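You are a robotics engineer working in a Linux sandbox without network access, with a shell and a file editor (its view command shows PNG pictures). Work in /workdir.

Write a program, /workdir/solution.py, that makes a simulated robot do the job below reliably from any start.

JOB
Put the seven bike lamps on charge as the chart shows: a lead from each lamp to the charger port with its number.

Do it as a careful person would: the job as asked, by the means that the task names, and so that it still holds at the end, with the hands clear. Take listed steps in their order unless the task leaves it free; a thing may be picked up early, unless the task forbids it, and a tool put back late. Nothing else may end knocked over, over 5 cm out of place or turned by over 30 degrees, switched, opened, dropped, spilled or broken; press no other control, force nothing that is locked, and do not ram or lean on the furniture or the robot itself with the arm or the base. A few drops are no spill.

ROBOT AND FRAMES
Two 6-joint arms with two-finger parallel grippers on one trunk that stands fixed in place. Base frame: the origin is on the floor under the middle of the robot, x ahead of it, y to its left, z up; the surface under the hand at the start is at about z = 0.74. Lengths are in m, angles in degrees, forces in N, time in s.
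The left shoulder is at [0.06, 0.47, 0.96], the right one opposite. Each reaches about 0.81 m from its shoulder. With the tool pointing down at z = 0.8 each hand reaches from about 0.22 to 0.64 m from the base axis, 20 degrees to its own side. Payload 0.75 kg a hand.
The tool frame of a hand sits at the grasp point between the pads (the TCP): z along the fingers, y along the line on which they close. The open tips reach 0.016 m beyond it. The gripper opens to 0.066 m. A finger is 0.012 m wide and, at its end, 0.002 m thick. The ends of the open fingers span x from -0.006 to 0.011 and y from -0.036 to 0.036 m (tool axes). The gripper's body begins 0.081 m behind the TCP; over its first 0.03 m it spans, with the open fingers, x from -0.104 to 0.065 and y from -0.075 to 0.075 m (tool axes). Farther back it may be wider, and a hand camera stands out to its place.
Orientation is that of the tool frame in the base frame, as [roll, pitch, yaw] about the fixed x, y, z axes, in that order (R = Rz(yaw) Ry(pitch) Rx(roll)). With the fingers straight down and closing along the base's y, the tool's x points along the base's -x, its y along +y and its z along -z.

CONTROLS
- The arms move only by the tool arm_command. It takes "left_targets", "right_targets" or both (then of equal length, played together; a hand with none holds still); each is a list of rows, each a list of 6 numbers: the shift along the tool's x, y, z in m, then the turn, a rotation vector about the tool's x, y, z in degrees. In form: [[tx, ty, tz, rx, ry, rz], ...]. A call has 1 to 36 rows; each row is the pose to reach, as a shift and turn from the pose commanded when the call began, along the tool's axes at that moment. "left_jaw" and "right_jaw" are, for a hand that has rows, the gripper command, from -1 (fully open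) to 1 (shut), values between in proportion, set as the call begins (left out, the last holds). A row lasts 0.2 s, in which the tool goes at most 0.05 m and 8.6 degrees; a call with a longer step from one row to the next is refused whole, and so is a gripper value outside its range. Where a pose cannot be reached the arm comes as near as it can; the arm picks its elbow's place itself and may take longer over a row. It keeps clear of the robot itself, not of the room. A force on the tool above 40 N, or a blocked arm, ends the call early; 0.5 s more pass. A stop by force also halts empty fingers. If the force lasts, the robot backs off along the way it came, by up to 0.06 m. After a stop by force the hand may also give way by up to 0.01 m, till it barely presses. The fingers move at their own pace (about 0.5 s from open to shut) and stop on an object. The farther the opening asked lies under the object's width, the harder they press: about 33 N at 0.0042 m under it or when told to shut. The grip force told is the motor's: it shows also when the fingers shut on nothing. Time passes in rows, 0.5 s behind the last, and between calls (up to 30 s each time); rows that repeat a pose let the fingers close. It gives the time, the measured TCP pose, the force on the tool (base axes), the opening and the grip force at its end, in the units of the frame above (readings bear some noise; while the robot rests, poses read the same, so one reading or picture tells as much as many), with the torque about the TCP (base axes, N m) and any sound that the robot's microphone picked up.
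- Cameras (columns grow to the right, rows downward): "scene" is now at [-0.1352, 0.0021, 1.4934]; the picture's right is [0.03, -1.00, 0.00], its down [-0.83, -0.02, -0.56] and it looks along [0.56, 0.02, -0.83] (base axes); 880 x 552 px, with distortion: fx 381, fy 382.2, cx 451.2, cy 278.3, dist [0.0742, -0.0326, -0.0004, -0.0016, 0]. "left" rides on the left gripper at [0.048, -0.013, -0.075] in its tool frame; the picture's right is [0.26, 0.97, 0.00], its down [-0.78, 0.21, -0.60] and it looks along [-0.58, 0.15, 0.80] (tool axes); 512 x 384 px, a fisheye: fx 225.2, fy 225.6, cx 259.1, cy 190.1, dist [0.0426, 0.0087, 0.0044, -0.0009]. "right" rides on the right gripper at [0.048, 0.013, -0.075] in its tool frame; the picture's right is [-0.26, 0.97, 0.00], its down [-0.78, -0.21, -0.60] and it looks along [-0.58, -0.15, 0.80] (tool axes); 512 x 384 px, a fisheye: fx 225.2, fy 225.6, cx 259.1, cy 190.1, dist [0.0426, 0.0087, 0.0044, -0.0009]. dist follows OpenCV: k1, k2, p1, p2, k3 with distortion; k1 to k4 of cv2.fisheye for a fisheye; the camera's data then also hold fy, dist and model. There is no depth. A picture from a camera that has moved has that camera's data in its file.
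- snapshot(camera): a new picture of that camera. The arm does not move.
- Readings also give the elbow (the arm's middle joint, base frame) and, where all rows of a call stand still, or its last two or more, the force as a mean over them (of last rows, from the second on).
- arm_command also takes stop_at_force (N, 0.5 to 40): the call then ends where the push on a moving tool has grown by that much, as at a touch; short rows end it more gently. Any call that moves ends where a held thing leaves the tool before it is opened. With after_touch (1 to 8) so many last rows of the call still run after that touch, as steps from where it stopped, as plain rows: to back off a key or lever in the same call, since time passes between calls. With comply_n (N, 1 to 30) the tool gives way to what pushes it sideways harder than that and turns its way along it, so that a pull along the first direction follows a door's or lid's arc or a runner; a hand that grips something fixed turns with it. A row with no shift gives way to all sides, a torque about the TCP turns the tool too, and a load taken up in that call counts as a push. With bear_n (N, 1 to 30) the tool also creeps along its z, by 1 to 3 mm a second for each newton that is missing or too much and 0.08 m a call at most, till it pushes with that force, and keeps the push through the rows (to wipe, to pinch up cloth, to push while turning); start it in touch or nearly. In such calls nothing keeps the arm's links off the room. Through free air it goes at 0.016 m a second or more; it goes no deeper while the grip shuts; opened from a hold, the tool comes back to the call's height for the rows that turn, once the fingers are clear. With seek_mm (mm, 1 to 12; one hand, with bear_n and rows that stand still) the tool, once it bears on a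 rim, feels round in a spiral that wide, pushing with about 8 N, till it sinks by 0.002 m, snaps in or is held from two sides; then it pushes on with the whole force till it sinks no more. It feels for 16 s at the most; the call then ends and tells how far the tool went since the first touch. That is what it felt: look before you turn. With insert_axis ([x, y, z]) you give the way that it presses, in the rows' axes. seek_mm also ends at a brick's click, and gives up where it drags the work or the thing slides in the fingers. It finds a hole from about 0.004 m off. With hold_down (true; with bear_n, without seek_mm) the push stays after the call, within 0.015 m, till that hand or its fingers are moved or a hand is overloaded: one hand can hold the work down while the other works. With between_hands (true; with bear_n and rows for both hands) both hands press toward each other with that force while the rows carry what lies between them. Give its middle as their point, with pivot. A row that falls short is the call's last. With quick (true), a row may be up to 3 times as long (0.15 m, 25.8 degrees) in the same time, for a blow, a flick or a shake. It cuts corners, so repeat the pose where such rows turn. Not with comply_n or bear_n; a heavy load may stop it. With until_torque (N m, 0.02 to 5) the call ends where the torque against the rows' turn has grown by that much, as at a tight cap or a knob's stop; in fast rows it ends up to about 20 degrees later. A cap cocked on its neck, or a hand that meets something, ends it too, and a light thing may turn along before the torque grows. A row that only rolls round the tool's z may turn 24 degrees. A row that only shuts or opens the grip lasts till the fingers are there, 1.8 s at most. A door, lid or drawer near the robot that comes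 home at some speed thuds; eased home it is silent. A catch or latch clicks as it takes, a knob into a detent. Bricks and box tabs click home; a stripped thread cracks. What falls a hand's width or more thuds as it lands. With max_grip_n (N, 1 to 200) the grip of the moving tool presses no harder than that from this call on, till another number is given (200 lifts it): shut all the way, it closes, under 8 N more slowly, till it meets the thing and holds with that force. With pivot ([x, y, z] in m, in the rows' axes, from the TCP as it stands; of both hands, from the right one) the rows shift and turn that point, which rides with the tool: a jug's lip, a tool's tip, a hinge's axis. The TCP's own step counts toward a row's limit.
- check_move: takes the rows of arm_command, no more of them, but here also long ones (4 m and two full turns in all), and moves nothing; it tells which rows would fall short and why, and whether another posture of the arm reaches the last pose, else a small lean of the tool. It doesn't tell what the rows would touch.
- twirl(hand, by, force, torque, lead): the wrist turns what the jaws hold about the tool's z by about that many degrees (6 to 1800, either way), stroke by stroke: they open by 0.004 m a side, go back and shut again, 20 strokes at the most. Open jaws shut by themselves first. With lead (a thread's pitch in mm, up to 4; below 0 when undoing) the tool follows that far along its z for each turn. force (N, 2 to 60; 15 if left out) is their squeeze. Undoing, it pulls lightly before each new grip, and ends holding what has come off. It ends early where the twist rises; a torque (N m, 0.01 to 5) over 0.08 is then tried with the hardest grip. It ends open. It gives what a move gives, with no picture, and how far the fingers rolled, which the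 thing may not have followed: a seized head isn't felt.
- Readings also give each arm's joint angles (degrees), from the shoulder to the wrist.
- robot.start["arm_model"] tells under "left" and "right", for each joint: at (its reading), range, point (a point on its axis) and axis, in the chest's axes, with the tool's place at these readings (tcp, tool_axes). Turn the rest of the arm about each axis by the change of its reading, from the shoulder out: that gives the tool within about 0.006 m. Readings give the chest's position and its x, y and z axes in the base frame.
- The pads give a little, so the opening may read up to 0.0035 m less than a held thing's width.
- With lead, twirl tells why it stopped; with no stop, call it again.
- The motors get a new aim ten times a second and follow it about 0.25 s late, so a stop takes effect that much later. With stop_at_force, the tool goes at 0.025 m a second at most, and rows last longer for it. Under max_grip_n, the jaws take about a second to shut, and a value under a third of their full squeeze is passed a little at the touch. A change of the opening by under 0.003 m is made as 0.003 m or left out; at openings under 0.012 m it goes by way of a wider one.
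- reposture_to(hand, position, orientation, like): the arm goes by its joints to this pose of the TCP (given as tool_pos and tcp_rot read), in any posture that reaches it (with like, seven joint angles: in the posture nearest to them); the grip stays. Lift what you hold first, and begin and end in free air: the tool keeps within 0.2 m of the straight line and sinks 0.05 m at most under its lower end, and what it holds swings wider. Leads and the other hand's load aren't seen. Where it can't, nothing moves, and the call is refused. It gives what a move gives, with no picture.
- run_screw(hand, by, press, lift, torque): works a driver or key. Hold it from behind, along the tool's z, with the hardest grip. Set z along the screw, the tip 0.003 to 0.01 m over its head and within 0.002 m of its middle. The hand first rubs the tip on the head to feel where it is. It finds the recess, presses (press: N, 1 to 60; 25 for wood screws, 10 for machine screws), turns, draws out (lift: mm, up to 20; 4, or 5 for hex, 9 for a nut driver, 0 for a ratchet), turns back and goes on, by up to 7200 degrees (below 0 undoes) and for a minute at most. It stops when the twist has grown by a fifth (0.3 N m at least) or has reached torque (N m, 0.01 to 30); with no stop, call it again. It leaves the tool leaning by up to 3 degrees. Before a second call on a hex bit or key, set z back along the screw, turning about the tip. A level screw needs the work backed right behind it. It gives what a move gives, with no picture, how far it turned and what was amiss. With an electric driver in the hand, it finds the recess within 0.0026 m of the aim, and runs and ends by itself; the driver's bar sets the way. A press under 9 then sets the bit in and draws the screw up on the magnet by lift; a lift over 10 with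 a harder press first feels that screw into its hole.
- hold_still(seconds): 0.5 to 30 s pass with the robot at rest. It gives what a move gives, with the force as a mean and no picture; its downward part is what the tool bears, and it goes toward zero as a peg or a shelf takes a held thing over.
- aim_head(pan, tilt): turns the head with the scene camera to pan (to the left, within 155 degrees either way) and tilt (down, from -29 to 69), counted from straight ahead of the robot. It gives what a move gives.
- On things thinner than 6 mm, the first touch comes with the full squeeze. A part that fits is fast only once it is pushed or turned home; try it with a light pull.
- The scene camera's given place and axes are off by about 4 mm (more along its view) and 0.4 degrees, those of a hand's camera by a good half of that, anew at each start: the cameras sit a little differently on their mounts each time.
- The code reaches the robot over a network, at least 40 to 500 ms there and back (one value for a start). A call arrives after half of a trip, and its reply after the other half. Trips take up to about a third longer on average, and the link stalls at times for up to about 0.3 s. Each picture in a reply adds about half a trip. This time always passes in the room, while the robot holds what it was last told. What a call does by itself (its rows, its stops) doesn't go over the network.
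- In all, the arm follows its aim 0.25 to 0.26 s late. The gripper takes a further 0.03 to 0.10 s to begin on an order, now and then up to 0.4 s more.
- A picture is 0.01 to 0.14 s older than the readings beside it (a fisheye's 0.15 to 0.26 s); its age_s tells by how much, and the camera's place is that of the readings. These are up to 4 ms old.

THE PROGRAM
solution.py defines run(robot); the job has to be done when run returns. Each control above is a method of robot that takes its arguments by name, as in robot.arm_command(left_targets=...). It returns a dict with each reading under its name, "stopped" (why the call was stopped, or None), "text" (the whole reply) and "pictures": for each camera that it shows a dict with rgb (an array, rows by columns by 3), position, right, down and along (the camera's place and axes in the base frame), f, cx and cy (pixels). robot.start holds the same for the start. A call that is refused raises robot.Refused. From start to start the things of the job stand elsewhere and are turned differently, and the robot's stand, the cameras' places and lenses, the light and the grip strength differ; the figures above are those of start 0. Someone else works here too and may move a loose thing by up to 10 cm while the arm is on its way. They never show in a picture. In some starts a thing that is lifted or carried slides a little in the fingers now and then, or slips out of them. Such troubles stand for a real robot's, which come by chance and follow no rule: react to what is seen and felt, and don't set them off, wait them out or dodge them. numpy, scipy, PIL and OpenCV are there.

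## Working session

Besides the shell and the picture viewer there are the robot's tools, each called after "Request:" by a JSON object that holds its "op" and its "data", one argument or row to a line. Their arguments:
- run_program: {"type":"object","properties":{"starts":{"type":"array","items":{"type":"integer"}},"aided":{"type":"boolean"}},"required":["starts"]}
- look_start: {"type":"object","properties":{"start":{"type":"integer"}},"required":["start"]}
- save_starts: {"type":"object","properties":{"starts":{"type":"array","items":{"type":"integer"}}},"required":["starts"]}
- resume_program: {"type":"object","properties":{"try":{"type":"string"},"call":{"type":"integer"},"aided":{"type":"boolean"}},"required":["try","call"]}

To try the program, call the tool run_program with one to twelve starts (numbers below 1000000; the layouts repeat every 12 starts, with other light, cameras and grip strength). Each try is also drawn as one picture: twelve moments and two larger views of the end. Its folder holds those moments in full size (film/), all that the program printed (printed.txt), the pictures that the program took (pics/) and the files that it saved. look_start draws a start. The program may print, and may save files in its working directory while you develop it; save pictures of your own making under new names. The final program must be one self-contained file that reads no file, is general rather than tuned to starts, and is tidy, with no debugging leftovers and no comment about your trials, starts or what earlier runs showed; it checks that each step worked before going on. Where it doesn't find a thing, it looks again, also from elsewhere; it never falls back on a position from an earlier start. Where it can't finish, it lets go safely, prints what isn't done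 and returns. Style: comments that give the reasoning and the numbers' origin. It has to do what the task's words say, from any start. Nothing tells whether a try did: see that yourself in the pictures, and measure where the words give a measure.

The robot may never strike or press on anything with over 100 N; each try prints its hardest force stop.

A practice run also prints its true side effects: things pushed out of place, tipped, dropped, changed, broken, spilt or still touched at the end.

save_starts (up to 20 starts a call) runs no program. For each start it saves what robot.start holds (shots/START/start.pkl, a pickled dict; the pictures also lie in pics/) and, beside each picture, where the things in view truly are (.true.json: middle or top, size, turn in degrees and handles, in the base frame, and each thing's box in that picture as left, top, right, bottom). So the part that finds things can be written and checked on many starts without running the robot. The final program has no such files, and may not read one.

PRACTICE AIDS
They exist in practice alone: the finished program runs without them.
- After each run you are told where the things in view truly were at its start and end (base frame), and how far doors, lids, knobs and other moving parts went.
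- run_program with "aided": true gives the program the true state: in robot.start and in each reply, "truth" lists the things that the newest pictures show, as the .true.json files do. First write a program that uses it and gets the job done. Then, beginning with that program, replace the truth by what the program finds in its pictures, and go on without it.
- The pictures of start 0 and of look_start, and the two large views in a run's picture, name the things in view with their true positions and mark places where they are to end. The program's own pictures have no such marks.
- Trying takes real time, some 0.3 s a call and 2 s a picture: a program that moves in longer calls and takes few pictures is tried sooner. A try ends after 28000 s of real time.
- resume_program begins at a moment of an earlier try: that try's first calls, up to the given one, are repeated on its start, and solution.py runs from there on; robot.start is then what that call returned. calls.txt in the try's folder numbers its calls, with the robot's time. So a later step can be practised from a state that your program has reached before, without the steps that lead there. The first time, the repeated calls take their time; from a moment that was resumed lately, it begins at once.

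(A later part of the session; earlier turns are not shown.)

```bash
cd /workdir; sed -n 330,700p final_solution.py
```

```text
def find_station(camera):
    """The station in the scene camera's picture, and a score: each of the 14 sockets adds up to 1, each red lamp 1.5."""
    step, across = 2 * MM, np.array([0, MM, 0])
    X, Y = np.meshgrid(np.arange(0.36, 0.80, step), np.arange(-0.55, 0.60, step), indexing='ij')
    ground = cv2.morphologyEx(camera.grey, cv2.MORPH_CLOSE, np.ones((5, 5), np.uint8))
    shade = 1 - camera.grey / np.maximum(ground, 40)
    rgb = camera.rgb.astype(np.float32)
    red = np.clip((rgb[..., 0] - rgb[..., 1:].max(2) - 15) / 40, 0, 1)
    # Dark sockets with light between them; the red lamps' tops tell that row from the rows of print near it.
    tops = LAMPS[4:] + [50 * MM, 0, 14 * MM]
    probes = [(shade, 1, PORTS), (shade, 1, LAMPS), (shade, -1, PORTS - 10 * MM * UP), (red, 1.5, tops)]
    for side in (across, -across):
        probes += [(shade, -0.5, PORTS + 16 * side), (shade, -0.5, LAMPS + 10 * side), (red, -0.75, tops + 30 * side)]
    layers = [(weight * camera.sample(np.stack([X, Y, np.full_like(X, TABLE + points[0, 2])], -1), image), points)
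              for image, weight, points in probes]
    best = (-np.inf,)
    for heading, scale in itertools.product(np.arange(-15, 15.1, 1.0), (0.97, 0.985, 1, 1.015, 1.03)):
        score = sum(cv2.warpAffine(layer, np.float32([[1, 0, -y / step], [0, 1, -x / step]]), X.shape[::-1])
                    for layer, points in layers for x, y, _ in scale * points @ turn('z', heading).T)
        i = np.unravel_index(score.argmax(), score.shape)
        best = max(best, (score[i], X[i], Y[i], heading, scale))

    # From the grid's best cell on, make the picture as dark as it gets at the sockets.
    smooth, steps = cv2.GaussianBlur(shade, (0, 0), 0.7), np.array([MM, MM, 0.2, 0.003])
    def lightness(s):
        return 1 - camera.sample(Station(*s[:3]).world(PORTS[3] + (MARKS[None, :14] - PORTS[3]) * s[3]), smooth)[0].astype(float)
    def slopes(s):
        return np.stack([(lightness(s + d) - lightness(s - d)) / (2 * d.sum()) for d in np.diag(steps)], 1)
    x, y, heading, scale = least_squares(lightness, best[1:], slopes, x_scale=steps).x
    # A row that looks too long is nearer than the camera's given tilt makes it.
    return Station(*(camera.p[:2] + ([x, y] - camera.p[:2]) / scale), heading), best[0]


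class Numbers:
    """Keeps the sharpest view of each lamp's label and each port's digit, and matches them. Both are in the same type, the label
    1.37 times as large, so no digit has to be known by its shape."""
    def __init__(self, station):
        v, u = np.mgrid[23:-24:-1, 18:-19:-1] * 0.5 * MM
        labels = [lamp + np.stack([21 * MM + 1.37 * v, 1.37 * u, 14 * MM + 0 * u], -1) for lamp in LAMPS]
        digits = [port + np.stack([0 * u, u, 19.3 * MM + v], -1)[6:-6, 6:-6] for port in PORTS]
        self.grids = [station.world(grid) for grid in labels + digits]
        self.patches, self.sharpness = [None] * 14, np.zeros(14)

    def see(self, camera):
        for k, grid in enumerate(self.grids):
            a, b, c = camera.project(grid[[15, 16, 15], [12, 12, 13]])
            sharpness = np.linalg.svd([b - a, c - a])[1][1]
            if sharpness > self.sharpness[k] and camera.sample(grid[4:-4, 5:-5], camera.clear).min() > 0.5:
                self.patches[k], self.sharpness[k] = cv2.GaussianBlur(camera.sample(grid), (0, 0), 1.0), sharpness

    def read(self):
        """The port of each lamp, and the lamps whose match is in doubt: weak, or better with another port."""
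        match = np.array([[0 if label is None or digit is None else cv2.matchTemplate(label, digit, cv2.TM_CCOEFF_NORMED).max()
                           for digit in self.patches[7:]] for label in self.patches[:7]])
        ports = linear_sum_assignment(-match)[1]
        return ports, [k for k, port in enumerate(ports) if match[k, port] < max(0.75, match[k].max())]


# ---------------------------------------------------------------- plugs
def block(length, width, height, radius):
    """Points on a box with rounded edges (sizes in mm)."""
    a = np.radians([0, 30, 60, 90])
    octant = np.array([[np.cos(u) * np.cos(v), np.sin(u) * np.cos(v), np.sin(v)] for v in a[:3] for u in a] + [[0, 0, 1]])
    signs = np.array(list(itertools.product((1, -1), repeat=3)))
    return (signs[:, None] * (np.array([length, width, height]) / 2 - radius + radius * octant)).reshape(-1, 3) * MM


def drum(*rings):
    """Points on a body of revolution about x, from (x, diameter) rings in mm."""
    a = np.radians(np.arange(0, 360, 15))
    return np.vstack([np.c_[np.full(len(a), x), d / 2 * np.cos(a), d / 2 * np.sin(a)] for x, d in rings]) * MM


BODY = 26 * MM  # the length of every plug's body


class Kind:
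    """A plug's shape: the body round the origin, the metal tongue ahead of it along x, and behind it the sleeve and a bit of
    cable. `wall` is half the height of the body's upright sides."""
    def __init__(self, name, white, width, height, tongue):
        self.name, self.white = name, white
        self.width, self.height, self.tongue = width * MM, height * MM, tongue * MM
        self.wall = (2 if width == height else height / 2 - 1) * MM
        self.tip = np.array([BODY / 2 + self.tongue, 0, 0])
        body = (drum((-13, width - 1), (-12.5, width), (12.5, width), (13, width - 1)) if width == height
                else block(26.4, width, height, 1.7))
        self.nose = block(2 * tongue, width * 0.67, 4.5, 0.5) + [BODY / 2, 0, 0]
        self.solids = [body, drum((-13, 7.6), (-23, 5.6)), drum((-23, 3.6), (-29, 3.6))]
        self.on_edge = Kind(name, white, height, width, tongue) if width > height else None

    def fits(self, gap):
        """Whether the fingers' opening is that of this plug held by its sides; the pads give by 1.3 mm."""
        return abs(gap + 1.3 * MM - self.width) < 0.9 * MM


BLACK_WIDE, ROUND = Kind('black wide', False, 18, 10, 9), Kind('round', False, 11.8, 11.8, 9.5)
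WHITE_WIDE, SMALL = Kind('white wide', True, 18, 10, 9), Kind('small flat', True, 13, 9, 7)
KINDS = (BLACK_WIDE, ROUND, WHITE_WIDE, SMALL)
MATE = {BLACK_WIDE: ROUND, ROUND: BLACK_WIDE, WHITE_WIDE: SMALL, SMALL: WHITE_WIDE}  # the plug at the lead's other end


def lying(kind, place):
    """The pose of a plug that lies flat on the table."""
    return np.array([place[0], place[1], TABLE + kind.height / 2]), turn('z', place[2])


def faintness(camera, white, ground):
    """The step in brightness under which an edge counts for little: a shadow's slope, or noise. White on a bright table has only
    the room that is left below the picture's brightest."""
    return np.clip(0.4 * (camera.brightest - ground), 3, 0.09 * ground + 3) if white else 0.18 * ground + 2


def fit_plug(camera, kind, pose, guess, spread, rounds=7):
    """Pose numbers of a plug, and how well the picture bears its outline out (0 to 1)."""
    def outline(p, R):
        points, normals, _ = silhouette(camera, kind.solids, p, R)
        return points, normals, camera.sample((p + points @ R.T)[None], camera.clear)[0] + 1e-4
    return fit_outline(camera, camera.shade[kind.white], outline, pose, guess, spread, rounds,
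                       faint=functools.partial(faintness, camera, kind.white))


def fit_lying(camera, kind, place, spread=(3 * MM, 3 * MM, 9), rounds=7):
    return fit_plug(camera, kind, functools.partial(lying, kind), place, spread, rounds)


def resting(kind, x):
    """The pose of a plug that its cable props up or has rolled over, from [x, y, heading, pitch, roll]."""
    R = turn('z', x[2]) @ turn('y', x[3]) @ turn('x', x[4])
    return np.array([x[0], x[1], TABLE - min((solid @ R[2]).min() for solid in (kind.solids[0], kind.nose))]), R


def fit_resting(camera, kind, place):
    starts = itertools.product((0, 18), (0, 45, 90, -45) if kind.on_edge else (0,))
    return max((fit_plug(camera, kind, functools.partial(resting, kind), [*place, *tilt], (2.5 * MM, 2.5 * MM, 6, 8, 15), 10)
                for tilt in starts), key=lambda fit: fit[1])


def table_level(camera, image, p, R):
    """The table's brightness round a plug, with the black cables that cross there left out."""
    around = p + np.array([(30 * np.cos(a), 24 * np.sin(a), -5) for a in np.arange(0, 6.2, 0.2)]) * MM @ R.T
    ring = np.r_[camera.sample(around[None], image)[camera.sample(around[None], camera.clear) > 0.5], 1]
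    return np.percentile(ring[ring >= 0.7 * np.percentile(ring, 85)], 60)


def surface(camera, kind, place):
    """What a plug's surface adds to the credit of its outline, for bare table between two cables has that outline too. A white
    plug and its sleeve are brighter than the table; a black one is dark, and even along its length."""
    (p, R), level, half = lying(kind, place), np.abs(camera.shade[kind.white]), kind.width / 2 - 2.5 * MM
    table = table_level(camera, level, p, R)
    body = camera.sample(p + np.array([[(x * MM, y, 0) for y in np.linspace(-half, half, 5)] for x in range(-10, 11, 2)]) @ R.T, level)
    tail = np.median(camera.sample(p + np.outer(np.arange(-27, -13, 2) * MM, R[:, 0])[None], level))
    if kind.white:
        body, tail = (np.array([np.percentile(body, 25), tail]) - table) / faintness(camera, True, table)
        return -np.clip(0.35 * (1.6 - body), 0, 0.5) - np.clip(0.2 * (0.8 - tail), 0, 0.15)
    uneven = np.abs(np.diff(body, axis=0)).mean() / table
    return np.clip(0.11 - 6.8 * uneven, -0.2, 0.06) - 0.5 * np.clip(min(np.median(body), tail) / table - 0.6, 0, 1)


def credit(camera, kind, place):
    """How sure it is that such a plug lies there (0 to 1; a plug in plain view has over 0.75, and little else reaches 0.68). It
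    must be grey, and front, back, both sides and sleeve must each show an edge. A view from far aside counts for less."""
    p, R = lying(kind, place)
    def look(local, image):
        return camera.sample((p + np.array(local, float) * MM @ R.T)[None], image)[0]
    rgb, table = np.median(look([(x, 0, 3) for x in range(-10, 11, 4)], camera.rgb), axis=0), table_level(camera, camera.grey, p, R)
    hidden = look([(x, y, 0) for x in (-29, 0, 22) for y in (-7, 7)], camera.clear).min() < 0.5
    if hidden or np.ptp(rgb) > 0.25 * rgb.max() + 12 or (rgb.mean() > table + 2) != kind.white:
        return 0.0
    points, normals, solid = silhouette(camera, kind.solids, p, R)
    uv, shade = camera.project(p + points @ R.T), camera.shade[kind.white]
    def level(at):
        return cv2.remap(shade, at[None].astype(np.float32), None, cv2.INTER_LINEAR)[0]
    nose = np.diff(camera.project(p + np.outer([0, kind.tongue + 2 * MM], R[:, 0])), axis=0)[0]
    facing, body, left = normals @ nose / np.linalg.norm(nose), solid == 0, points[:, 1] > 0
    inner, outer = np.minimum(level(uv - 0.4 * normals), level(uv - 1.2 * normals)), level(uv + 1.2 * normals)
    outer = np.where(facing > 0.7, np.maximum(outer, level(uv + nose)), outer)
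    edge = (outer - inner) / np.hypot(outer - inner, faintness(camera, kind.white, table))
    sides = body & (np.abs(facing) < 0.7)
    means = np.array([edge[part].mean() for part in (body & (facing > 0.7), body & (facing < -0.7), sides & left, sides & ~left, ~body)
                      if part.sum() > 1])
    slant = np.linalg.norm((p - camera.p)[:2]) / (camera.p[2] - p[2])
    return 0.65 * means.mean() + 0.35 * means.min() - 0.3 * max(slant - 0.75, 0) + surface(camera, kind, place)


class TopView:
    """A hand's picture laid flat at the plugs' mid-height, on a grid in the base's x and y. A cell is about a pixel; the margin
    holds a plug's half length. `seen` is the clear table between the robot's plate (x = 0.19) and the station."""
    STEP, MARGIN, TILE = 1.4 * MM, 23, 50

    def __init__(self, camera, station):
        self.camera, span = camera, 1.1 * (camera.p[2] - TABLE)
        run = np.arange(-span - 0.11, span + 0.11, self.STEP)
        X, Y = np.meshgrid(camera.p[0] + run, camera.p[1] + run, indexing='ij')
        self.points = np.stack([X, Y, np.full_like(X, TABLE + 5 * MM)], -1)
        self.clear = camera.sample(self.points, camera.clear) > 0.99
        self.seen = (cv2.erode(self.clear.astype(np.uint8), np.ones((15, 15))) > 0) \
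            & (np.hypot(X - camera.p[0], Y - camera.p[1]) < span) & (station.local(self.points)[..., 0] < 0) & (X > 0.19)

    def slopes(self, white):
        """The direction of the brightness's slope in each cell, shortened where it is faint."""
        level = cv2.GaussianBlur(self.camera.sample(self.points, self.camera.shade[white]), (0, 0), 0.6)
        slope = np.stack(np.gradient(level), -1) * 2.2 * self.clear[..., None]
        faint = faintness(self.camera, white, cv2.blur(np.abs(level), (41, 41)))
        return slope / np.hypot(np.linalg.norm(slope, axis=2), faint)[..., None]

    def search(self, kind):
        """For each cell the best agreement of the slopes with the plug's outline, and the heading that gives it. Seen from aside
        the walls widen the outline, so it is made anew for each tile."""
        best, heading = np.zeros(self.seen.shape, np.float32), np.zeros(self.seen.shape)
        slopes, m, tile = self.slopes(kind.white), self.MARGIN, self.TILE
        from_above = types.SimpleNamespace(project=lambda P: P[:, :2] / MM)
        points, normals, solid = (column[::2] for column in silhouette(from_above, kind.solids, np.zeros(3), np.eye(3)))
        wall = np.where(solid == 0, kind.wall, 0)[:, None]
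        compass = np.array([heading_vector(10 * k)[:2] for k in range(36)], np.float32)
        facing = (normals @ compass.T).argmax(1)
        rows, columns = np.nonzero(self.seen)
        for i, j in itertools.product(range(rows.min(), rows.max(), tile), range(columns.min(), columns.max(), tile)):
            box = np.s_[i:i + tile, j:j + tile]
            if not self.seen[box].any():
                continue
            ray = self.points[i + tile // 2, j + tile // 2] - self.camera.p
            slant = -ray[:2] / ray[2]
            along = np.tensordot(compass, slopes[i - m:i + tile + m, j - m:j + tile + m], (1, 2))
            windows = np.lib.stride_tricks.sliding_window_view(along, (tile, tile), (1, 2))
            scores = []
            for k in range(36):
                out = (facing + k) % 36
                at = points[:, :2] @ turn('z', 10 * k)[:2, :2].T + np.sign(compass[out] @ slant)[:, None] * wall * slant
                scores.append(windows[(out, *np.round(at / self.STEP + m).astype(int).T)].mean(0))
            best[box], heading[box] = np.max(scores, 0), 10 * np.argmax(scores, 0)
        return best * self.seen, heading


Sighting = collections.namedtuple('Sighting', 'kind place credit')


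def sighting(camera, kind, place, on_edge=False):
    """A plug fitted near `place`. One on its edge is rare and gets less credit."""
    shape = kind.on_edge if on_edge else kind
    place, _ = fit_lying(camera, shape, place, (1.3 * MM, 1.3 * MM, 4), 4)
    return Sighting(kind, np.r_[place[:2], wrap(place[2])], credit(camera, shape, place) - 0.08 * on_edge)


def find_plugs(camera, station):
    """The plugs that lie on the table in a hand's picture, each read as both kinds of its colour."""
    top, found = TopView(camera, station), []
    for kind in KINDS if top.seen.any() else ():
        best, heading = top.search(kind)
        for i, j in np.argwhere((best > 0.4) & (best == cv2.dilate(best, np.ones((11, 11))))):
            place = [*top.points[i, j, :2], heading[i, j]]
            if credit(camera, kind, place) > 0.15:
                found.append(sighting(camera, kind, place))
    found += [sighting(camera, MATE[one.kind], one.place) for one in distinct(found) if one.credit > 0.5]
    return [one for one in found if one.credit > 0.5]


def gather(found):
    """Sightings grouped by the thing that they are of, the best first. Half a wide plug passes for a narrow one, so width counts."""
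    things = []
    for one in sorted(found, key=lambda one: -one.credit - 8 * one.kind.width):
        thing = next((thing for thing in things if np.linalg.norm(one.place[:2] - thing[0].place[:2]) < 11 * MM), None)
        if thing:
            thing.append(one)
        else:
            things.append([one])
    return things


def distinct(found):
    return [thing[0] for thing in gather(found)]


def fit_held(camera, kind, held, spread):
    """The pose of a plug in the fingers, and the match. `camera` and the guess `held` are in tool axes; the spread is along,
    across, up (mm), pitch, yaw."""
    def pose(x):
        return held[0] + held[1] @ x[:3] * MM, held[1] @ turn('y', x[3]) @ turn('z', x[4])
    x, match = fit_plug(camera, kind, pose, np.zeros(5), spread, 10)
    return pose(x), match


def clutter(camera, own=0):
    """1 on the pixels of cables and plugs, but for those in the mask `own`. They have sharp edges, which shadows lack."""
    level = -camera.shade[True]
    fine, broad = (np.hypot(*np.gradient(cv2.GaussianBlur(level, (0, 0), blur))) for blur in (0.7, 2.5))
    edges = (fine - broad > 3 + 0.015 * level) * cv2.erode(camera.clear, np.ones((5, 5))) * (1 - own)
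    return cv2.morphologyEx(edges.astype(np.float32), cv2.MORPH_CLOSE, np.ones((7, 7)))


# ---------------------------------------------------------------- arm calibration
class ArmModel:
    """Where a hand and its camera truly are: a Kalman filter, fed with the station's marks as the hand's camera sees them. Its 21
    numbers are the six joints' offsets, the camera mount's shift (mm) and turn, the shift of the station's estimate (mm), and the
    six joints' play, which is forgotten as the arm moves."""
    # Standard deviations at the outset, after the errors that the robot's description gives for joints and cameras.
    SPREAD = np.r_[[1.5, 1.2, 1.5, 3, 2, 3], [2.5] * 3, [0.3] * 3, [6, 5, 1]]
    PLAY = np.array([0.12, 0.1, 0.15, 0.25, 0.25, 0.25])

    def __init__(self, side, start):
        self.side = side
        p, R = read_pose(start, side)
        camera = Camera(start['pictures'][side])
        self.mount_p, self.mount_R = R.T @ (camera.p - p), R.T @ camera.R
        self.x = np.zeros(21)
        self.P = np.diag(np.r_[self.SPREAD, self.PLAY] ** 2)

    def see_fingers(self, raw, gap):
        """The fingers in the picture fix the mount, and with it the grasp point, to 0.4 mm."""
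        shift, match = find_mount(raw.placed(self.mount_p, self.mount_R), gap)
        if match > 0.5:
            self.x[6:9] = shift
            self.P[6:9, 6:9] = np.eye(3) * 0.4 ** 2

    def joints_of(self, camera):
        """The joints' readings when a picture was taken."""
        R = camera.R @ self.mount_R.T
        return inverse(self.side, camera.p - R @ self.mount_p, R)

    def tool(self, q, x=None):
        x = self.x if x is None else x
        p, R = forward(self.side, q + x[:6] + x[15:])
        return p + x[12:15] * MM, R

    def mount(self, x=None):
        x = self.x if x is None else x
        return self.mount_p + x[6:9] * MM, from_rotvec(x[9:12]) @ self.mount_R

    def camera(self, camera, q, x=None):
        (p, R), (mp, mR) = self.tool(q, x), self.mount(x)
        return camera.placed(p + R @ mp, R @ mR)

    def joints_for(self, p, R):
        """The readings at which the tool truly has this pose."""
        return inverse(self.side, p - self.x[12:15] * MM, R) - self.x[:6] - self.x[15:]

    def moved(self, keep):
        """Keep only this share of what is known of the play."""
        self.x[15:] *= keep
        self.P[15:] *= keep
        self.P[:, 15:] *= keep
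        self.P[15:, 15:] += np.diag(self.PLAY ** 2) * (1 - keep ** 2)

    def linearise(self, predict, x):
        base = predict(x)
        return base, np.stack([(predict(x + d) - base) / 0.01 for d in np.eye(21) * 0.01], -1)

    def update(self, predict, seen, noise):
        """An iterated update that discounts stray marks. Gives the new state, its covariance and what is left over in pixels."""
        x, weight = self.x.copy(), np.ones(len(seen))
        for i in range(5):
            base, J = self.linearise(predict, x)
            if i > 1:
                weight = 1 / (1 + (np.linalg.norm(seen - base, axis=1) / (2.5 * noise)) ** 2)
            H = J.reshape(-1, 21)
            K = np.linalg.solve(H @ self.P @ H.T + np.diag(np.repeat(noise ** 2 / weight, 2)), H @ self.P).T
            x = self.x + K @ ((seen - base).ravel() + H @ (x - self.x))
        return x, self.P - K @ H @ self.P, np.linalg.norm(seen - predict(x), axis=1)

    def register(self, raw, q, station, skip=(), least=1):
        """Learn from the marks in a picture, but for those in `skip`, if at least `least` agree. Gives those used. The ports look
        alike, so every pairing of a mark with a patch is tried as a seed, and the one that explains the most wins."""
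        use = np.array([i for i in range(len(MARKS)) if i not in skip])
        points = station.world(MARKS[use])
        base, J = self.linearise(lambda x: self.camera(raw, q, x).project(points), self.x)
        # While the marks' places are unsure by over 6 pixels, look farther and allow more.
        rough = np.sqrt(np.einsum('nai,ij,naj->n', J, self.P, J)).min() > 6
        found = dark_marks(self.camera(raw, q), station, 0.04 if rough else 0.006)
        if len(found) < least:
            return []
```

```bash
cd /workdir; sed -n 700,1100p final_solution.py
```

```text
            return []
        fits = (np.abs(found[None, :, 2:] - MARK_SIZE[use, None]) < MARK_SIZE[use, None] * (0.4 if rough else 0.2) + 1.6 * MM).all(2)
        best = (0, [])
        spread = np.einsum('nai,ij,mbj->namb', J, self.P, J)
        for i, j in zip(*np.nonzero(fits)):
            pairs, cost = self._grow(i, j, base, spread, found[:, :2], fits, 1.0 if rough else 0.35)
            best = max(best, (len(pairs) - cost / 14, pairs))
        if len(best[1]) < least:
            return []
        i, j = np.array(best[1]).T
        # In pixels; a digit's centre is less sharp than a socket's.
        noise = np.where(use[i] >= 14, 0.4, 0.2)
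        x, P, miss = self.update(lambda x: self.camera(raw, q, x).project(points[i]), found[j, :2], noise)
        good = miss < 4 * noise
        if good.sum() < max(least, 0.6 * len(i)):
            return []
        self.x, self.P = x, (P + P.T) / 2
        return sorted(use[i[good]].tolist())

    @staticmethod
    def _grow(i, j, base, spread, seen, fits, noise):
        """From mark `i` at patch `j`, add the surest pair and narrow the others' places by it, over and over. Gives the pairs and
        their misfit. 12 and 20 are wide chi-square gates for two coordinates."""
        n = len(base)
        at, C, fits = base.copy(), spread.reshape(2 * n, 2 * n).copy(), fits.copy()
        pairs, cost = [], 0.0
        while True:
            S = C.reshape(n, 2, n, 2)[np.arange(n), :, np.arange(n)] + noise ** 2 * np.eye(2)
            gap = seen[None] - at[:, None]
            d2 = np.einsum('nma,nab,nmb->nm', gap, np.linalg.inv(S), gap)
            if pairs:
                rank = np.where(fits & (d2 < 12), d2 + np.log(np.linalg.det(S))[:, None], np.inf)
                i, j = np.unravel_index(rank.argmin(), rank.shape)
                if np.isinf(rank[i, j]):
                    return pairs, cost
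            elif d2[i, j] > 20:
                return [], 0.0
            K = C[:, 2 * i:2 * i + 2] @ np.linalg.inv(S[i])
            at, C = at + (K @ gap[i, j]).reshape(n, 2), C - K @ C[2 * i:2 * i + 2]
            fits[i], fits[:, j] = False, False
            pairs.append((i, j))
            cost += d2[i, j]


def read_pose(reply, side):
    """The tool's pose as the motors read it."""
    return np.array(reply[side + '_tool_pos'], float), Rotation.from_euler('xyz', reply[side + '_tcp_rot'], degrees=True).as_matrix()


# ---------------------------------------------------------------- one arm
# The two corners of a fingertip, in tool axes. With the tool leaning forward the heel is the lower one.
HEEL, TOE = np.array([8.1, 0, 16.3]) * MM, np.array([-1.8, 0, 16.0]) * MM
OPEN = 0.066  # the gripper's widest opening
# The lower face of the gripper's body, from the robot's description.
CASING = np.array(list(itertools.product((-0.104, 0, 0.065), (-0.075, 0, 0.075), [-0.078])))

# The (turn, lean) that the tool may take on while a lead hangs from it.
SLANTS = np.array(list(itertools.product(range(-45, 46, 15), range(0, 61, 12))))


def slanted(point, R, tail):
    """The poses, turned and leant away from the attitude `R`, that have the tool's point `tail` at `point`."""
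    return [(point - turned @ tail, turned) for turned in (turn('z', yaw) @ R @ turn('y', -lean) for yaw, lean in SLANTS)]


class Hand:
    """One arm. Poses are true ones unless said otherwise; `aim` is the pose last commanded, as the motors read it."""
    # How far each joint gives under load, in degrees per N m, measured by pressing on the charger.
    GIVE = np.array([0.75, 0.19, 0.11, 0.9, 0.5, 4.0])

    def __init__(self, robot, side):
        self.robot, self.side, self.sign = robot, side, 1 if side == 'left' else -1
        self.model = ArmModel(side, robot.start)
        self.reply, self.marks = robot.start, []
        self.aim = read_pose(robot.start, side)
        # By how many degrees each joint stays behind its aim, for the arm's weight and for friction. Both are refined in every
        # free move.
        self.sag = np.array([0, -0.3, 0, 0, 0, 0.0])
        self.drag = np.array([0.13, 0.7, 0.4, 0.25, 0.3, 0.25])
        self.parked = self.shut = self.snapped = self.popped = self.fell_short = False

    def joints(self):
        return inverse(self.side, *read_pose(self.reply, self.side))

    def pose(self):
        return self.model.tool(self.joints())

    def gap(self):
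        return self.reply[self.side + '_finger_gap']

    def strain(self, p, R):
        """0 for an easy pose, growing toward a stretched arm, a straight wrist or the robot's plate; infinite out of reach. The
        limits keep some degrees inside the joints' ranges, and the wrist clear of the trunk."""
        q, wrist = self.model.joints_for(p, R), p - WRIST * R[:, 2]
        elbow, heading = q[2] - CRANK, np.degrees(np.arctan2(-R[0, 1], R[1, 1]))
        if not (20 < elbow < 150 and q[1] < 68 and 14 < q[4] < 100 and abs(q[3]) < 100 and abs(q[5]) < 168
                and abs(q[0] - heading - q[5]) < 120):
            return np.inf
        if np.hypot(wrist[0], max(abs(wrist[1]) - 0.15, 0)) < 0.18:
            return np.inf
        casing = p + CASING @ R.T
        near = np.max((0.175 - casing[:, 0]) * (casing[:, 2] < 0.88), initial=0)
        return (max(50 - elbow, 0) / 14) ** 2 + (max(30 - q[4], 0) / 8) ** 2 + (max(q[1] - 62, 0) / 4) ** 2 + (near / 0.005) ** 2

    def easy_way(self, legs, R_to, tail):
        """For each leg the poses that take the tool's point `tail` through its points, the tool leaning and turning on the way
        as the arm's reach asks and ending in the attitude `R_to`; None if there are none."""
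        p, R = self.pose()
        points, ends = [p + R @ tail], [0]
        for leg in legs:
            points += [point for point, _ in between([(point, R) for point in points[-1:] + leg], 0.06, 360)]
            ends.append(len(points) - 1)
        swing = to_rotvec(R.T @ R_to)
        jumps = 0.3 * (((SLANTS[:, None] - SLANTS[None]) / [15, 12]) ** 2).sum(2)
        plain = np.abs(SLANTS).sum(1).argmin()
        cost, ways = np.where(np.arange(len(SLANTS)) == plain, 0, np.inf), [[] for _ in SLANTS]
        for k in range(1, len(points)):
            poses = slanted(points[k], R @ from_rotvec(swing * k / ends[-1]), tail)
            before = (cost + jumps).argmin(1)
            cost = (cost + jumps).min(1) + [self.strain(*pose) for pose in poses] + np.abs(SLANTS).sum(1) / 200
            ways = [ways[i] + [pose] for i, pose in zip(before, poses)]
        return [ways[plain][first:last] for first, last in zip(ends, ends[1:])] if np.isfinite(cost[plain]) else None

    def command(self, aims, **options):
        """One call through poses as the motors read them. Gives whether it ran to its end. A plug snaps as it goes home and pops
        as it comes out; both sounds are noted."""
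        p0, R0 = self.aim
        rows = [np.r_[R0.T @ (p - p0), to_rotvec(R0.T @ R)].tolist() for p, R in aims]
        self.reply = self.robot.arm_command(**{self.side + '_targets': rows}, **options)
        for sound in re.findall('snap|pop', str(self.reply.get('heard'))):
            self.popped |= sound == 'pop'
            self.snapped = sound == 'snap'
        ended = not self.reply['stopped'] and 'out of reach' not in self.reply['text']
        self.aim = aims[-1] if ended else read_pose(self.reply, self.side)
        return ended

    def find_aim(self, *directions):
        """Rows count from the aim, which is unknown after the robot has steered by itself. Any stop sets it to the measured pose,
        and a small step against a contact or the joints' friction brings one."""
        for direction in directions:
            if not self.reply['stopped']:
                p, R = self.aim
                self.command([(p + k * 3 * MM * direction, R) for k in (1, 2, 3)], stop_at_force=0.5)
        if not self.reply['stopped']:
            self.aim = read_pose(self.reply, self.side)

    def send(self, aims, gap=None, **options):
        """Go through poses as the motors read them; overlong steps and calls are split. Gives whether nothing ended it early."""
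        if gap is not None:
            options[self.side + '_jaw'], self.shut = float(1 - 2 * gap / OPEN), gap == 0
        # A call takes 36 rows of 0.05 m and 8.6 degrees at most.
        aims, before = list(between([self.aim] + list(aims), 0.048, 8.2)), self.joints()
        ended = all(self.command(aims[first:first + 36], **options) for first in range(0, len(aims), 36))
        self.fell_short = 'out of reach' in self.reply['text']
        if not ended:
            self.find_aim(UP)
        self.parked = False
        self.model.moved(0.98 * np.exp(-np.abs(self.joints() - before).max() / 25))
        return ended

    def move(self, *poses, step=0.035, free=True, **options):
        """Go through true poses, aiming past each by what the joints' friction and sag will hold back. A move that is not `free`
        may touch something, so nothing is learnt from it."""
        q = self.joints()
        lag, way, aims = inverse(self.side, *self.aim) - q, np.zeros(6), []
        for p, R in between([self.pose(), *poses], step, 6.5):
            goal = self.model.joints_for(p, R)
            moves = np.abs(goal - q) > 0.03
            way = np.where(moves, np.sign(goal - q), way)
            lag = np.where(moves, self.sag + way * self.drag, lag)
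            q = np.where(moves, goal, q)
            aims.append(forward(self.side, q + lag))
        arrived = self.send(aims + aims[-1:], **options)
        if free and arrived:
            miss = np.clip(q - self.joints(), -0.6, 0.6) * (way != 0)
            self.sag += 0.4 * miss
            self.drag = np.maximum(self.drag + 0.15 * miss * way, 0.05)
        return arrived

    def glide(self, poses):
        """Go through `poses` in one call without setting a hanging plug swinging. On its lead it swings once in 1.2 s, or 6 rows,
        and a running mean over just that time cancels the swing; it is taken twice, as the time is not known exactly."""
        fine = np.array([np.r_[p, R.ravel()] for p, R in (self.pose(), *between([self.pose(), *poses], 0.003, 0.6))])
        rows = fine[np.linspace(0, len(fine) - 1, min(len(fine) // 10 + 2, 26)).round().astype(int)]
        for _ in range(2):
            rows = np.lib.stride_tricks.sliding_window_view(np.pad(rows, ((5, 5), (0, 0)), 'edge'), 6, axis=0).mean(2)
        return self.move(*((row[:3], nearest_rotation(row[3:].reshape(3, 3))) for row in rows[1:]), step=0.045)

    def creep(self, shift):
        """A slow, straight step that keeps the joints' lag as it is."""
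        p, R = self.aim
        self.send(between([(p, R), (p + shift, R)], 1.2 * MM, 1))

    def grip(self, gap, lift=0):
        """Set the opening; three rows give the fingers their time. A stop by force halts them on the way, so then they are
        told again."""
        for _ in range(2):
            p, R = self.aim
            if self.send([(p + lift * UP, R)] * 3, gap=gap):
                break

    def bear(self, inward, force, rows=3, **options):
        """Let the robot push along `inward` by itself, then take the load off. Gives the tool's pose under that load."""
        self.send([self.aim] * rows, bear_n=force, insert_axis=(self.pose()[1].T @ inward).tolist(), **options)
        loaded = self.pose()
        self.find_aim(inward, -inward)
        return loaded

    def press(self, point, direction, steps):
        """Go through (true pose, force) steps, pushing `point` (tool axes) along `direction`, by aiming past each by the joints'
        give. The robot's own bearing lets the soft wrist twist, which jams a plug; this keeps it square."""
        q = self.joints()
        def at(q):
            p, R = self.model.tool(q)
            return p + R @ point
        levers = np.stack([(at(q + d) - at(q)) / np.radians(0.01) for d in np.eye(6) * 0.01])
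        p, R = forward(self.side, q)
        go = inverse(self.side, p + 3 * MM * direction, R) - q
        lag = self.sag + self.drag * np.sign(go) * (np.abs(go) > 0.02 * np.abs(go).max())
        self.send([forward(self.side, self.model.joints_for(*pose) + lag + self.GIVE * (levers @ direction) * force)
                   for pose, force in steps])

    def park(self):
        """Up and out to the hand's own side, clear of the other arm and of the scene camera's view."""
        if not self.parked:
            p, R = self.pose()
            rest = np.array([0.32, self.sign * 0.38, TABLE + 0.19]), attitude(0, 0)
            self.move((np.r_[p[:2], max(p[2], TABLE + 0.12)], R), rest, step=0.045)
            self.parked = True

    def look(self, station, skip=(), least=1):
        """A picture, placed by the arm's model after that has learnt from the station's marks in it."""
        raw = Camera(self.robot.snapshot(camera=self.side)['pictures'][self.side])
        q = self.model.joints_of(raw)
        raw.clear = open_view(raw.placed(*self.model.mount()), self.gap())
        self.marks = self.model.register(raw, q, station, skip, least)
        return self.model.camera(raw, q)


# ---------------------------------------------------------------- which plug is which
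class Plug:
    """`adrift` is how far it may be from `place` (0: it was seen there since it was last disturbed). `snapped` is what was heard,
    `seated` what was concluded."""
    def __init__(self, kind, place):
        self.kind, self.place, self.pitch = kind, place, 0
        self.lead = self.partner = self.socket = None
        self.snapped = self.seated = False
        self.adrift = self.misses = self.topples = 0


class Lead:
    """Its wide plug, then its lamp's. `layer` counts the order in which the leads were begun, which is how they lie on each
    other. `aside` is how far beside the held plug the other is let down when the lead is laid out."""
    def __init__(self, wide, end):
        self.plugs, self.white = (wide, end), wide.kind.white
        wide.lead, wide.partner, end.lead, end.partner = self, end, self, wide
        self.layer = self.setbacks = self.restarts = 0
        self.aside = 0.06

    def places(self):
        return [plug.place for plug in self.plugs]

    def ends_in(self):
        return sum(plug.seated for plug in self.plugs)


def distance(a, b):
    return np.hypot(a[0] - b[0], a[1] - b[1])


def apart(a, b):
    """How far a plug has moved between two places; a turn counts by what it moves its ends."""
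    return distance(a, b) + 0.02 * np.radians(abs(wrap(a[2] - b[2])))


def doubt(credit):
    """The cost of trusting a sighting."""
    return 25 * max(0.78 - credit, 0)


def readings(things, kind):
    """(index, best sighting, cost of trusting it) for each thing that was ever taken for this kind; all its views count."""
    for index, thing in enumerate(things):
        ones = [one for one in thing if one.kind is kind]
        if ones:
            yield index, ones[0], doubt(ones[0].credit) + 10 * (0.85 - np.mean([one.credit for one in ones]))


def pair_up(found):
    """The leads as they were laid out, each with its two plugs side by side, and whether all are sure. The chart shows four black
    leads and three white ones. Glare makes a narrow plug look wide, so each thing is tried as either end of a lead."""
    things, leads, sure = gather(found), [], True
    for wide, end, count in ((BLACK_WIDE, ROUND, 4), (WHITE_WIDE, SMALL, 3)):
        pairs = [(apart(a.place, b.place) / 0.015 + cost_a + cost_b, {i, j}, a.place, b.place)
                 for i, a, cost_a in readings(things, wide) for j, b, cost_b in readings(things, end) if i != j]
        pairs = sorted((pair for pair in pairs if pair[0] < 14), key=lambda pair: pair[0])[:30]
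        choices = (choice for n in range(count + 1) for choice in itertools.combinations(pairs, n)
                   if len(set().union(*(pair[1] for pair in choice))) == 2 * n)
        best = min(choices, key=lambda choice: sum(pair[0] - 14 for pair in choice))
        sure &= len(best) == count and all(pair[0] < 7 for pair in best)
        leads += [Lead(Plug(wide, a), Plug(end, b)) for _, _, a, b in best]
        # A plug whose mate shows nowhere still makes a lead: lifted by it, the mate comes out from where it hides.
        lone = [one for kind in (wide, end) for i, one, cost in readings(things, kind)
                if cost < 1 and not any(i in pair[1] for pair in best)]
        for one in distinct(lone)[:count - len(best)]:
            leads.append(Lead(Plug(wide, one.place), Plug(end, one.place)))
            leads[-1].plugs[one.kind is wide].adrift = 0.1
    return leads, sure


def in_view(cameras, plug):
    """Whether one of the pictures shows the whole of the plug's place."""
    p, R = lying(plug.kind, plug.place)
    ends = p + np.outer([-0.03, 0, 0.025], R[:, 0])
    return any(np.linalg.norm((p - camera.p)[:2]) < 0.8 * (camera.p[2] - TABLE) and camera.sample(ends[None], camera.clear).min() > 0.5
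               for camera in cameras)


def identify(plugs, found, cameras, refuted):
    """The likeliest match of the plugs on the table to the things seen: {plug: sighting}. Plugs of a kind look alike, and only
    their history tells whose ends they are. So one that is seen within 6 mm of its place keeps it, a move costs less for one that
    is adrift, and missing one costs more if its place was in view. A sighting that a closer look has `refuted` counts for
    less."""
    things, seen = gather(found), {}
    cost = np.full((len(plugs), len(things) + len(plugs)), 1e3)
    for i, plug in enumerate(plugs):
        for j, thing in enumerate(things):
            one = next((one for one in thing if one.kind is plug.kind), None)
            if one:
                strikes = sum(kind is plug.kind and apart(one.place, place) < 0.012 for kind, place in refuted)
                credit = one.credit - 0.5 * max(thing[0].credit - one.credit, 0) - 0.11 * strikes
                d = apart(plug.place, one.place)
                moved = 1 + 1.2 * np.log1p(d / 0.01) + d / plug.adrift if plug.adrift else 2 * np.log1p(d / 0.004) + d / 0.05
                unmoved = 0 if strikes else 10 * np.exp(-(d / 0.006) ** 2)
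                cost[i, j] = moved - unmoved + doubt(credit) - np.clip(50 * (credit - 0.62), 0, 10)
                seen[i, j] = one._replace(credit=credit)
        cost[i, len(things) + i] = 9 if in_view(cameras, plug) else 5
    return {plugs[i]: seen[i, j] for i, j in zip(*linear_sum_assignment(cost)) if j < len(things)}


def strands(places, length=0.21):
    """Points along the cable of a loose lead, which runs about straight back from both plugs to its bend, half its length
    away."""
    return np.array([place[:2] - back * heading_vector(place[2])[:2] for place in places for back in np.arange(0, length + 0.01, 0.015)])


def overlap(places, lead):
    """Whether a lead with its plugs at `places` would lie across this loose one."""
    return np.linalg.norm(strands(places)[:, None] - strands(lead.places()), axis=-1).min() < 0.02


def covered(place, span, face):
    """How far (above 0) a loose plug lies within the loop of a lead that is plugged in at the two y of `span`. The loop narrows
    away from the station's `face`; 25 mm are added for the fingers."""
    inside = min(place[1] - min(span), max(span) - place[1])
    return inside + 0.025 - 0.4 * max(face - 0.06 - place[0], 0)


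def snags(places, span, white, face):
    """For each end of a loose lead, the risk to its other plug if this end goes in first; `span` holds the y of their sockets.
    The cable may come to lie on that plug, or drag it off (from 0.26 m on it is nearly taut). And where the one passes the other
    a loop forms, which rolls a flat plug on its edge once it is drawn tight; a white lead would even have to be crossed back
    again."""
    risks = []
    for first, side in ((0, 1), (1, -1)):
        (_, y_first, _), (x, y, _) = places[first], places[1 - first]
        cable = y_first + (span[first] - y_first) * np.clip((x - face + 0.27) / 0.2, 0, 1)
        loop = 20 if white else first * (0.5 + max(distance((x, y), (face - 0.038, span[first])) - 0.16, 0) / 0.012)
        risks.append(max(0.06 - abs(cable - y), 0) / 0.02 + max(abs(span[first] - y) - 0.26, 0) / 0.05
                     + loop * (side * (span[first] - y) < 0))
    return risks


def plan(leads, spans, face):
    """Leads of one colour in the order to take them, each with its lamp; `spans` holds each lamp's (y of port, y of lamp). A step
    costs for the loose plugs that it covers, the later sockets that it bars, the length of its ways and its snags. All orders are
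    weighed."""
    def cost(lead, lamp, others, later):
        span, places = spans[lamp], [place for other in others for place in other.places()]
        depths = np.array([covered(place, span, face) for place in places])
        cramped = np.array([1 + (abs(place[1]) < abs(np.mean(span))) for place in places])
        barred = sum(min(span) < y < max(span) for other in later for y in spans[other])
        ways = np.abs([place[1] - y for place, y in zip(lead.places(), span)]).clip(max=0.3)
        return (cramped * np.clip(depths / 0.02, 0, 1)) @ (1 + depths / 0.1) + 0.2 * barred + 10 * ways @ ways \
            + 1.5 * len(others) * (ways.max() == 0.3) + 0.25 * min(3, *snags(lead.places(), span, lead.white, face))

    @functools.cache
    def best(leads, lamps):
        ways = [(cost(lead, lamp, leads - {lead}, lamps - {lamp}), (lead, lamp), best(leads - {lead}, lamps - {lamp}))
                for lead in leads for lamp in lamps]
        return min(((now + later, [step] + steps) for now, step, (later, steps) in ways), key=lambda way: way[0], default=(0, []))
    return best(frozenset(leads), frozenset(spans))[1]


# ---------------------------------------------------------------- the job
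class GiveUp(Exception):
    """A step cannot be done as things lie."""


class Interrupted(Exception):
    """A plug has come out again, so the plan has to be made anew."""
```

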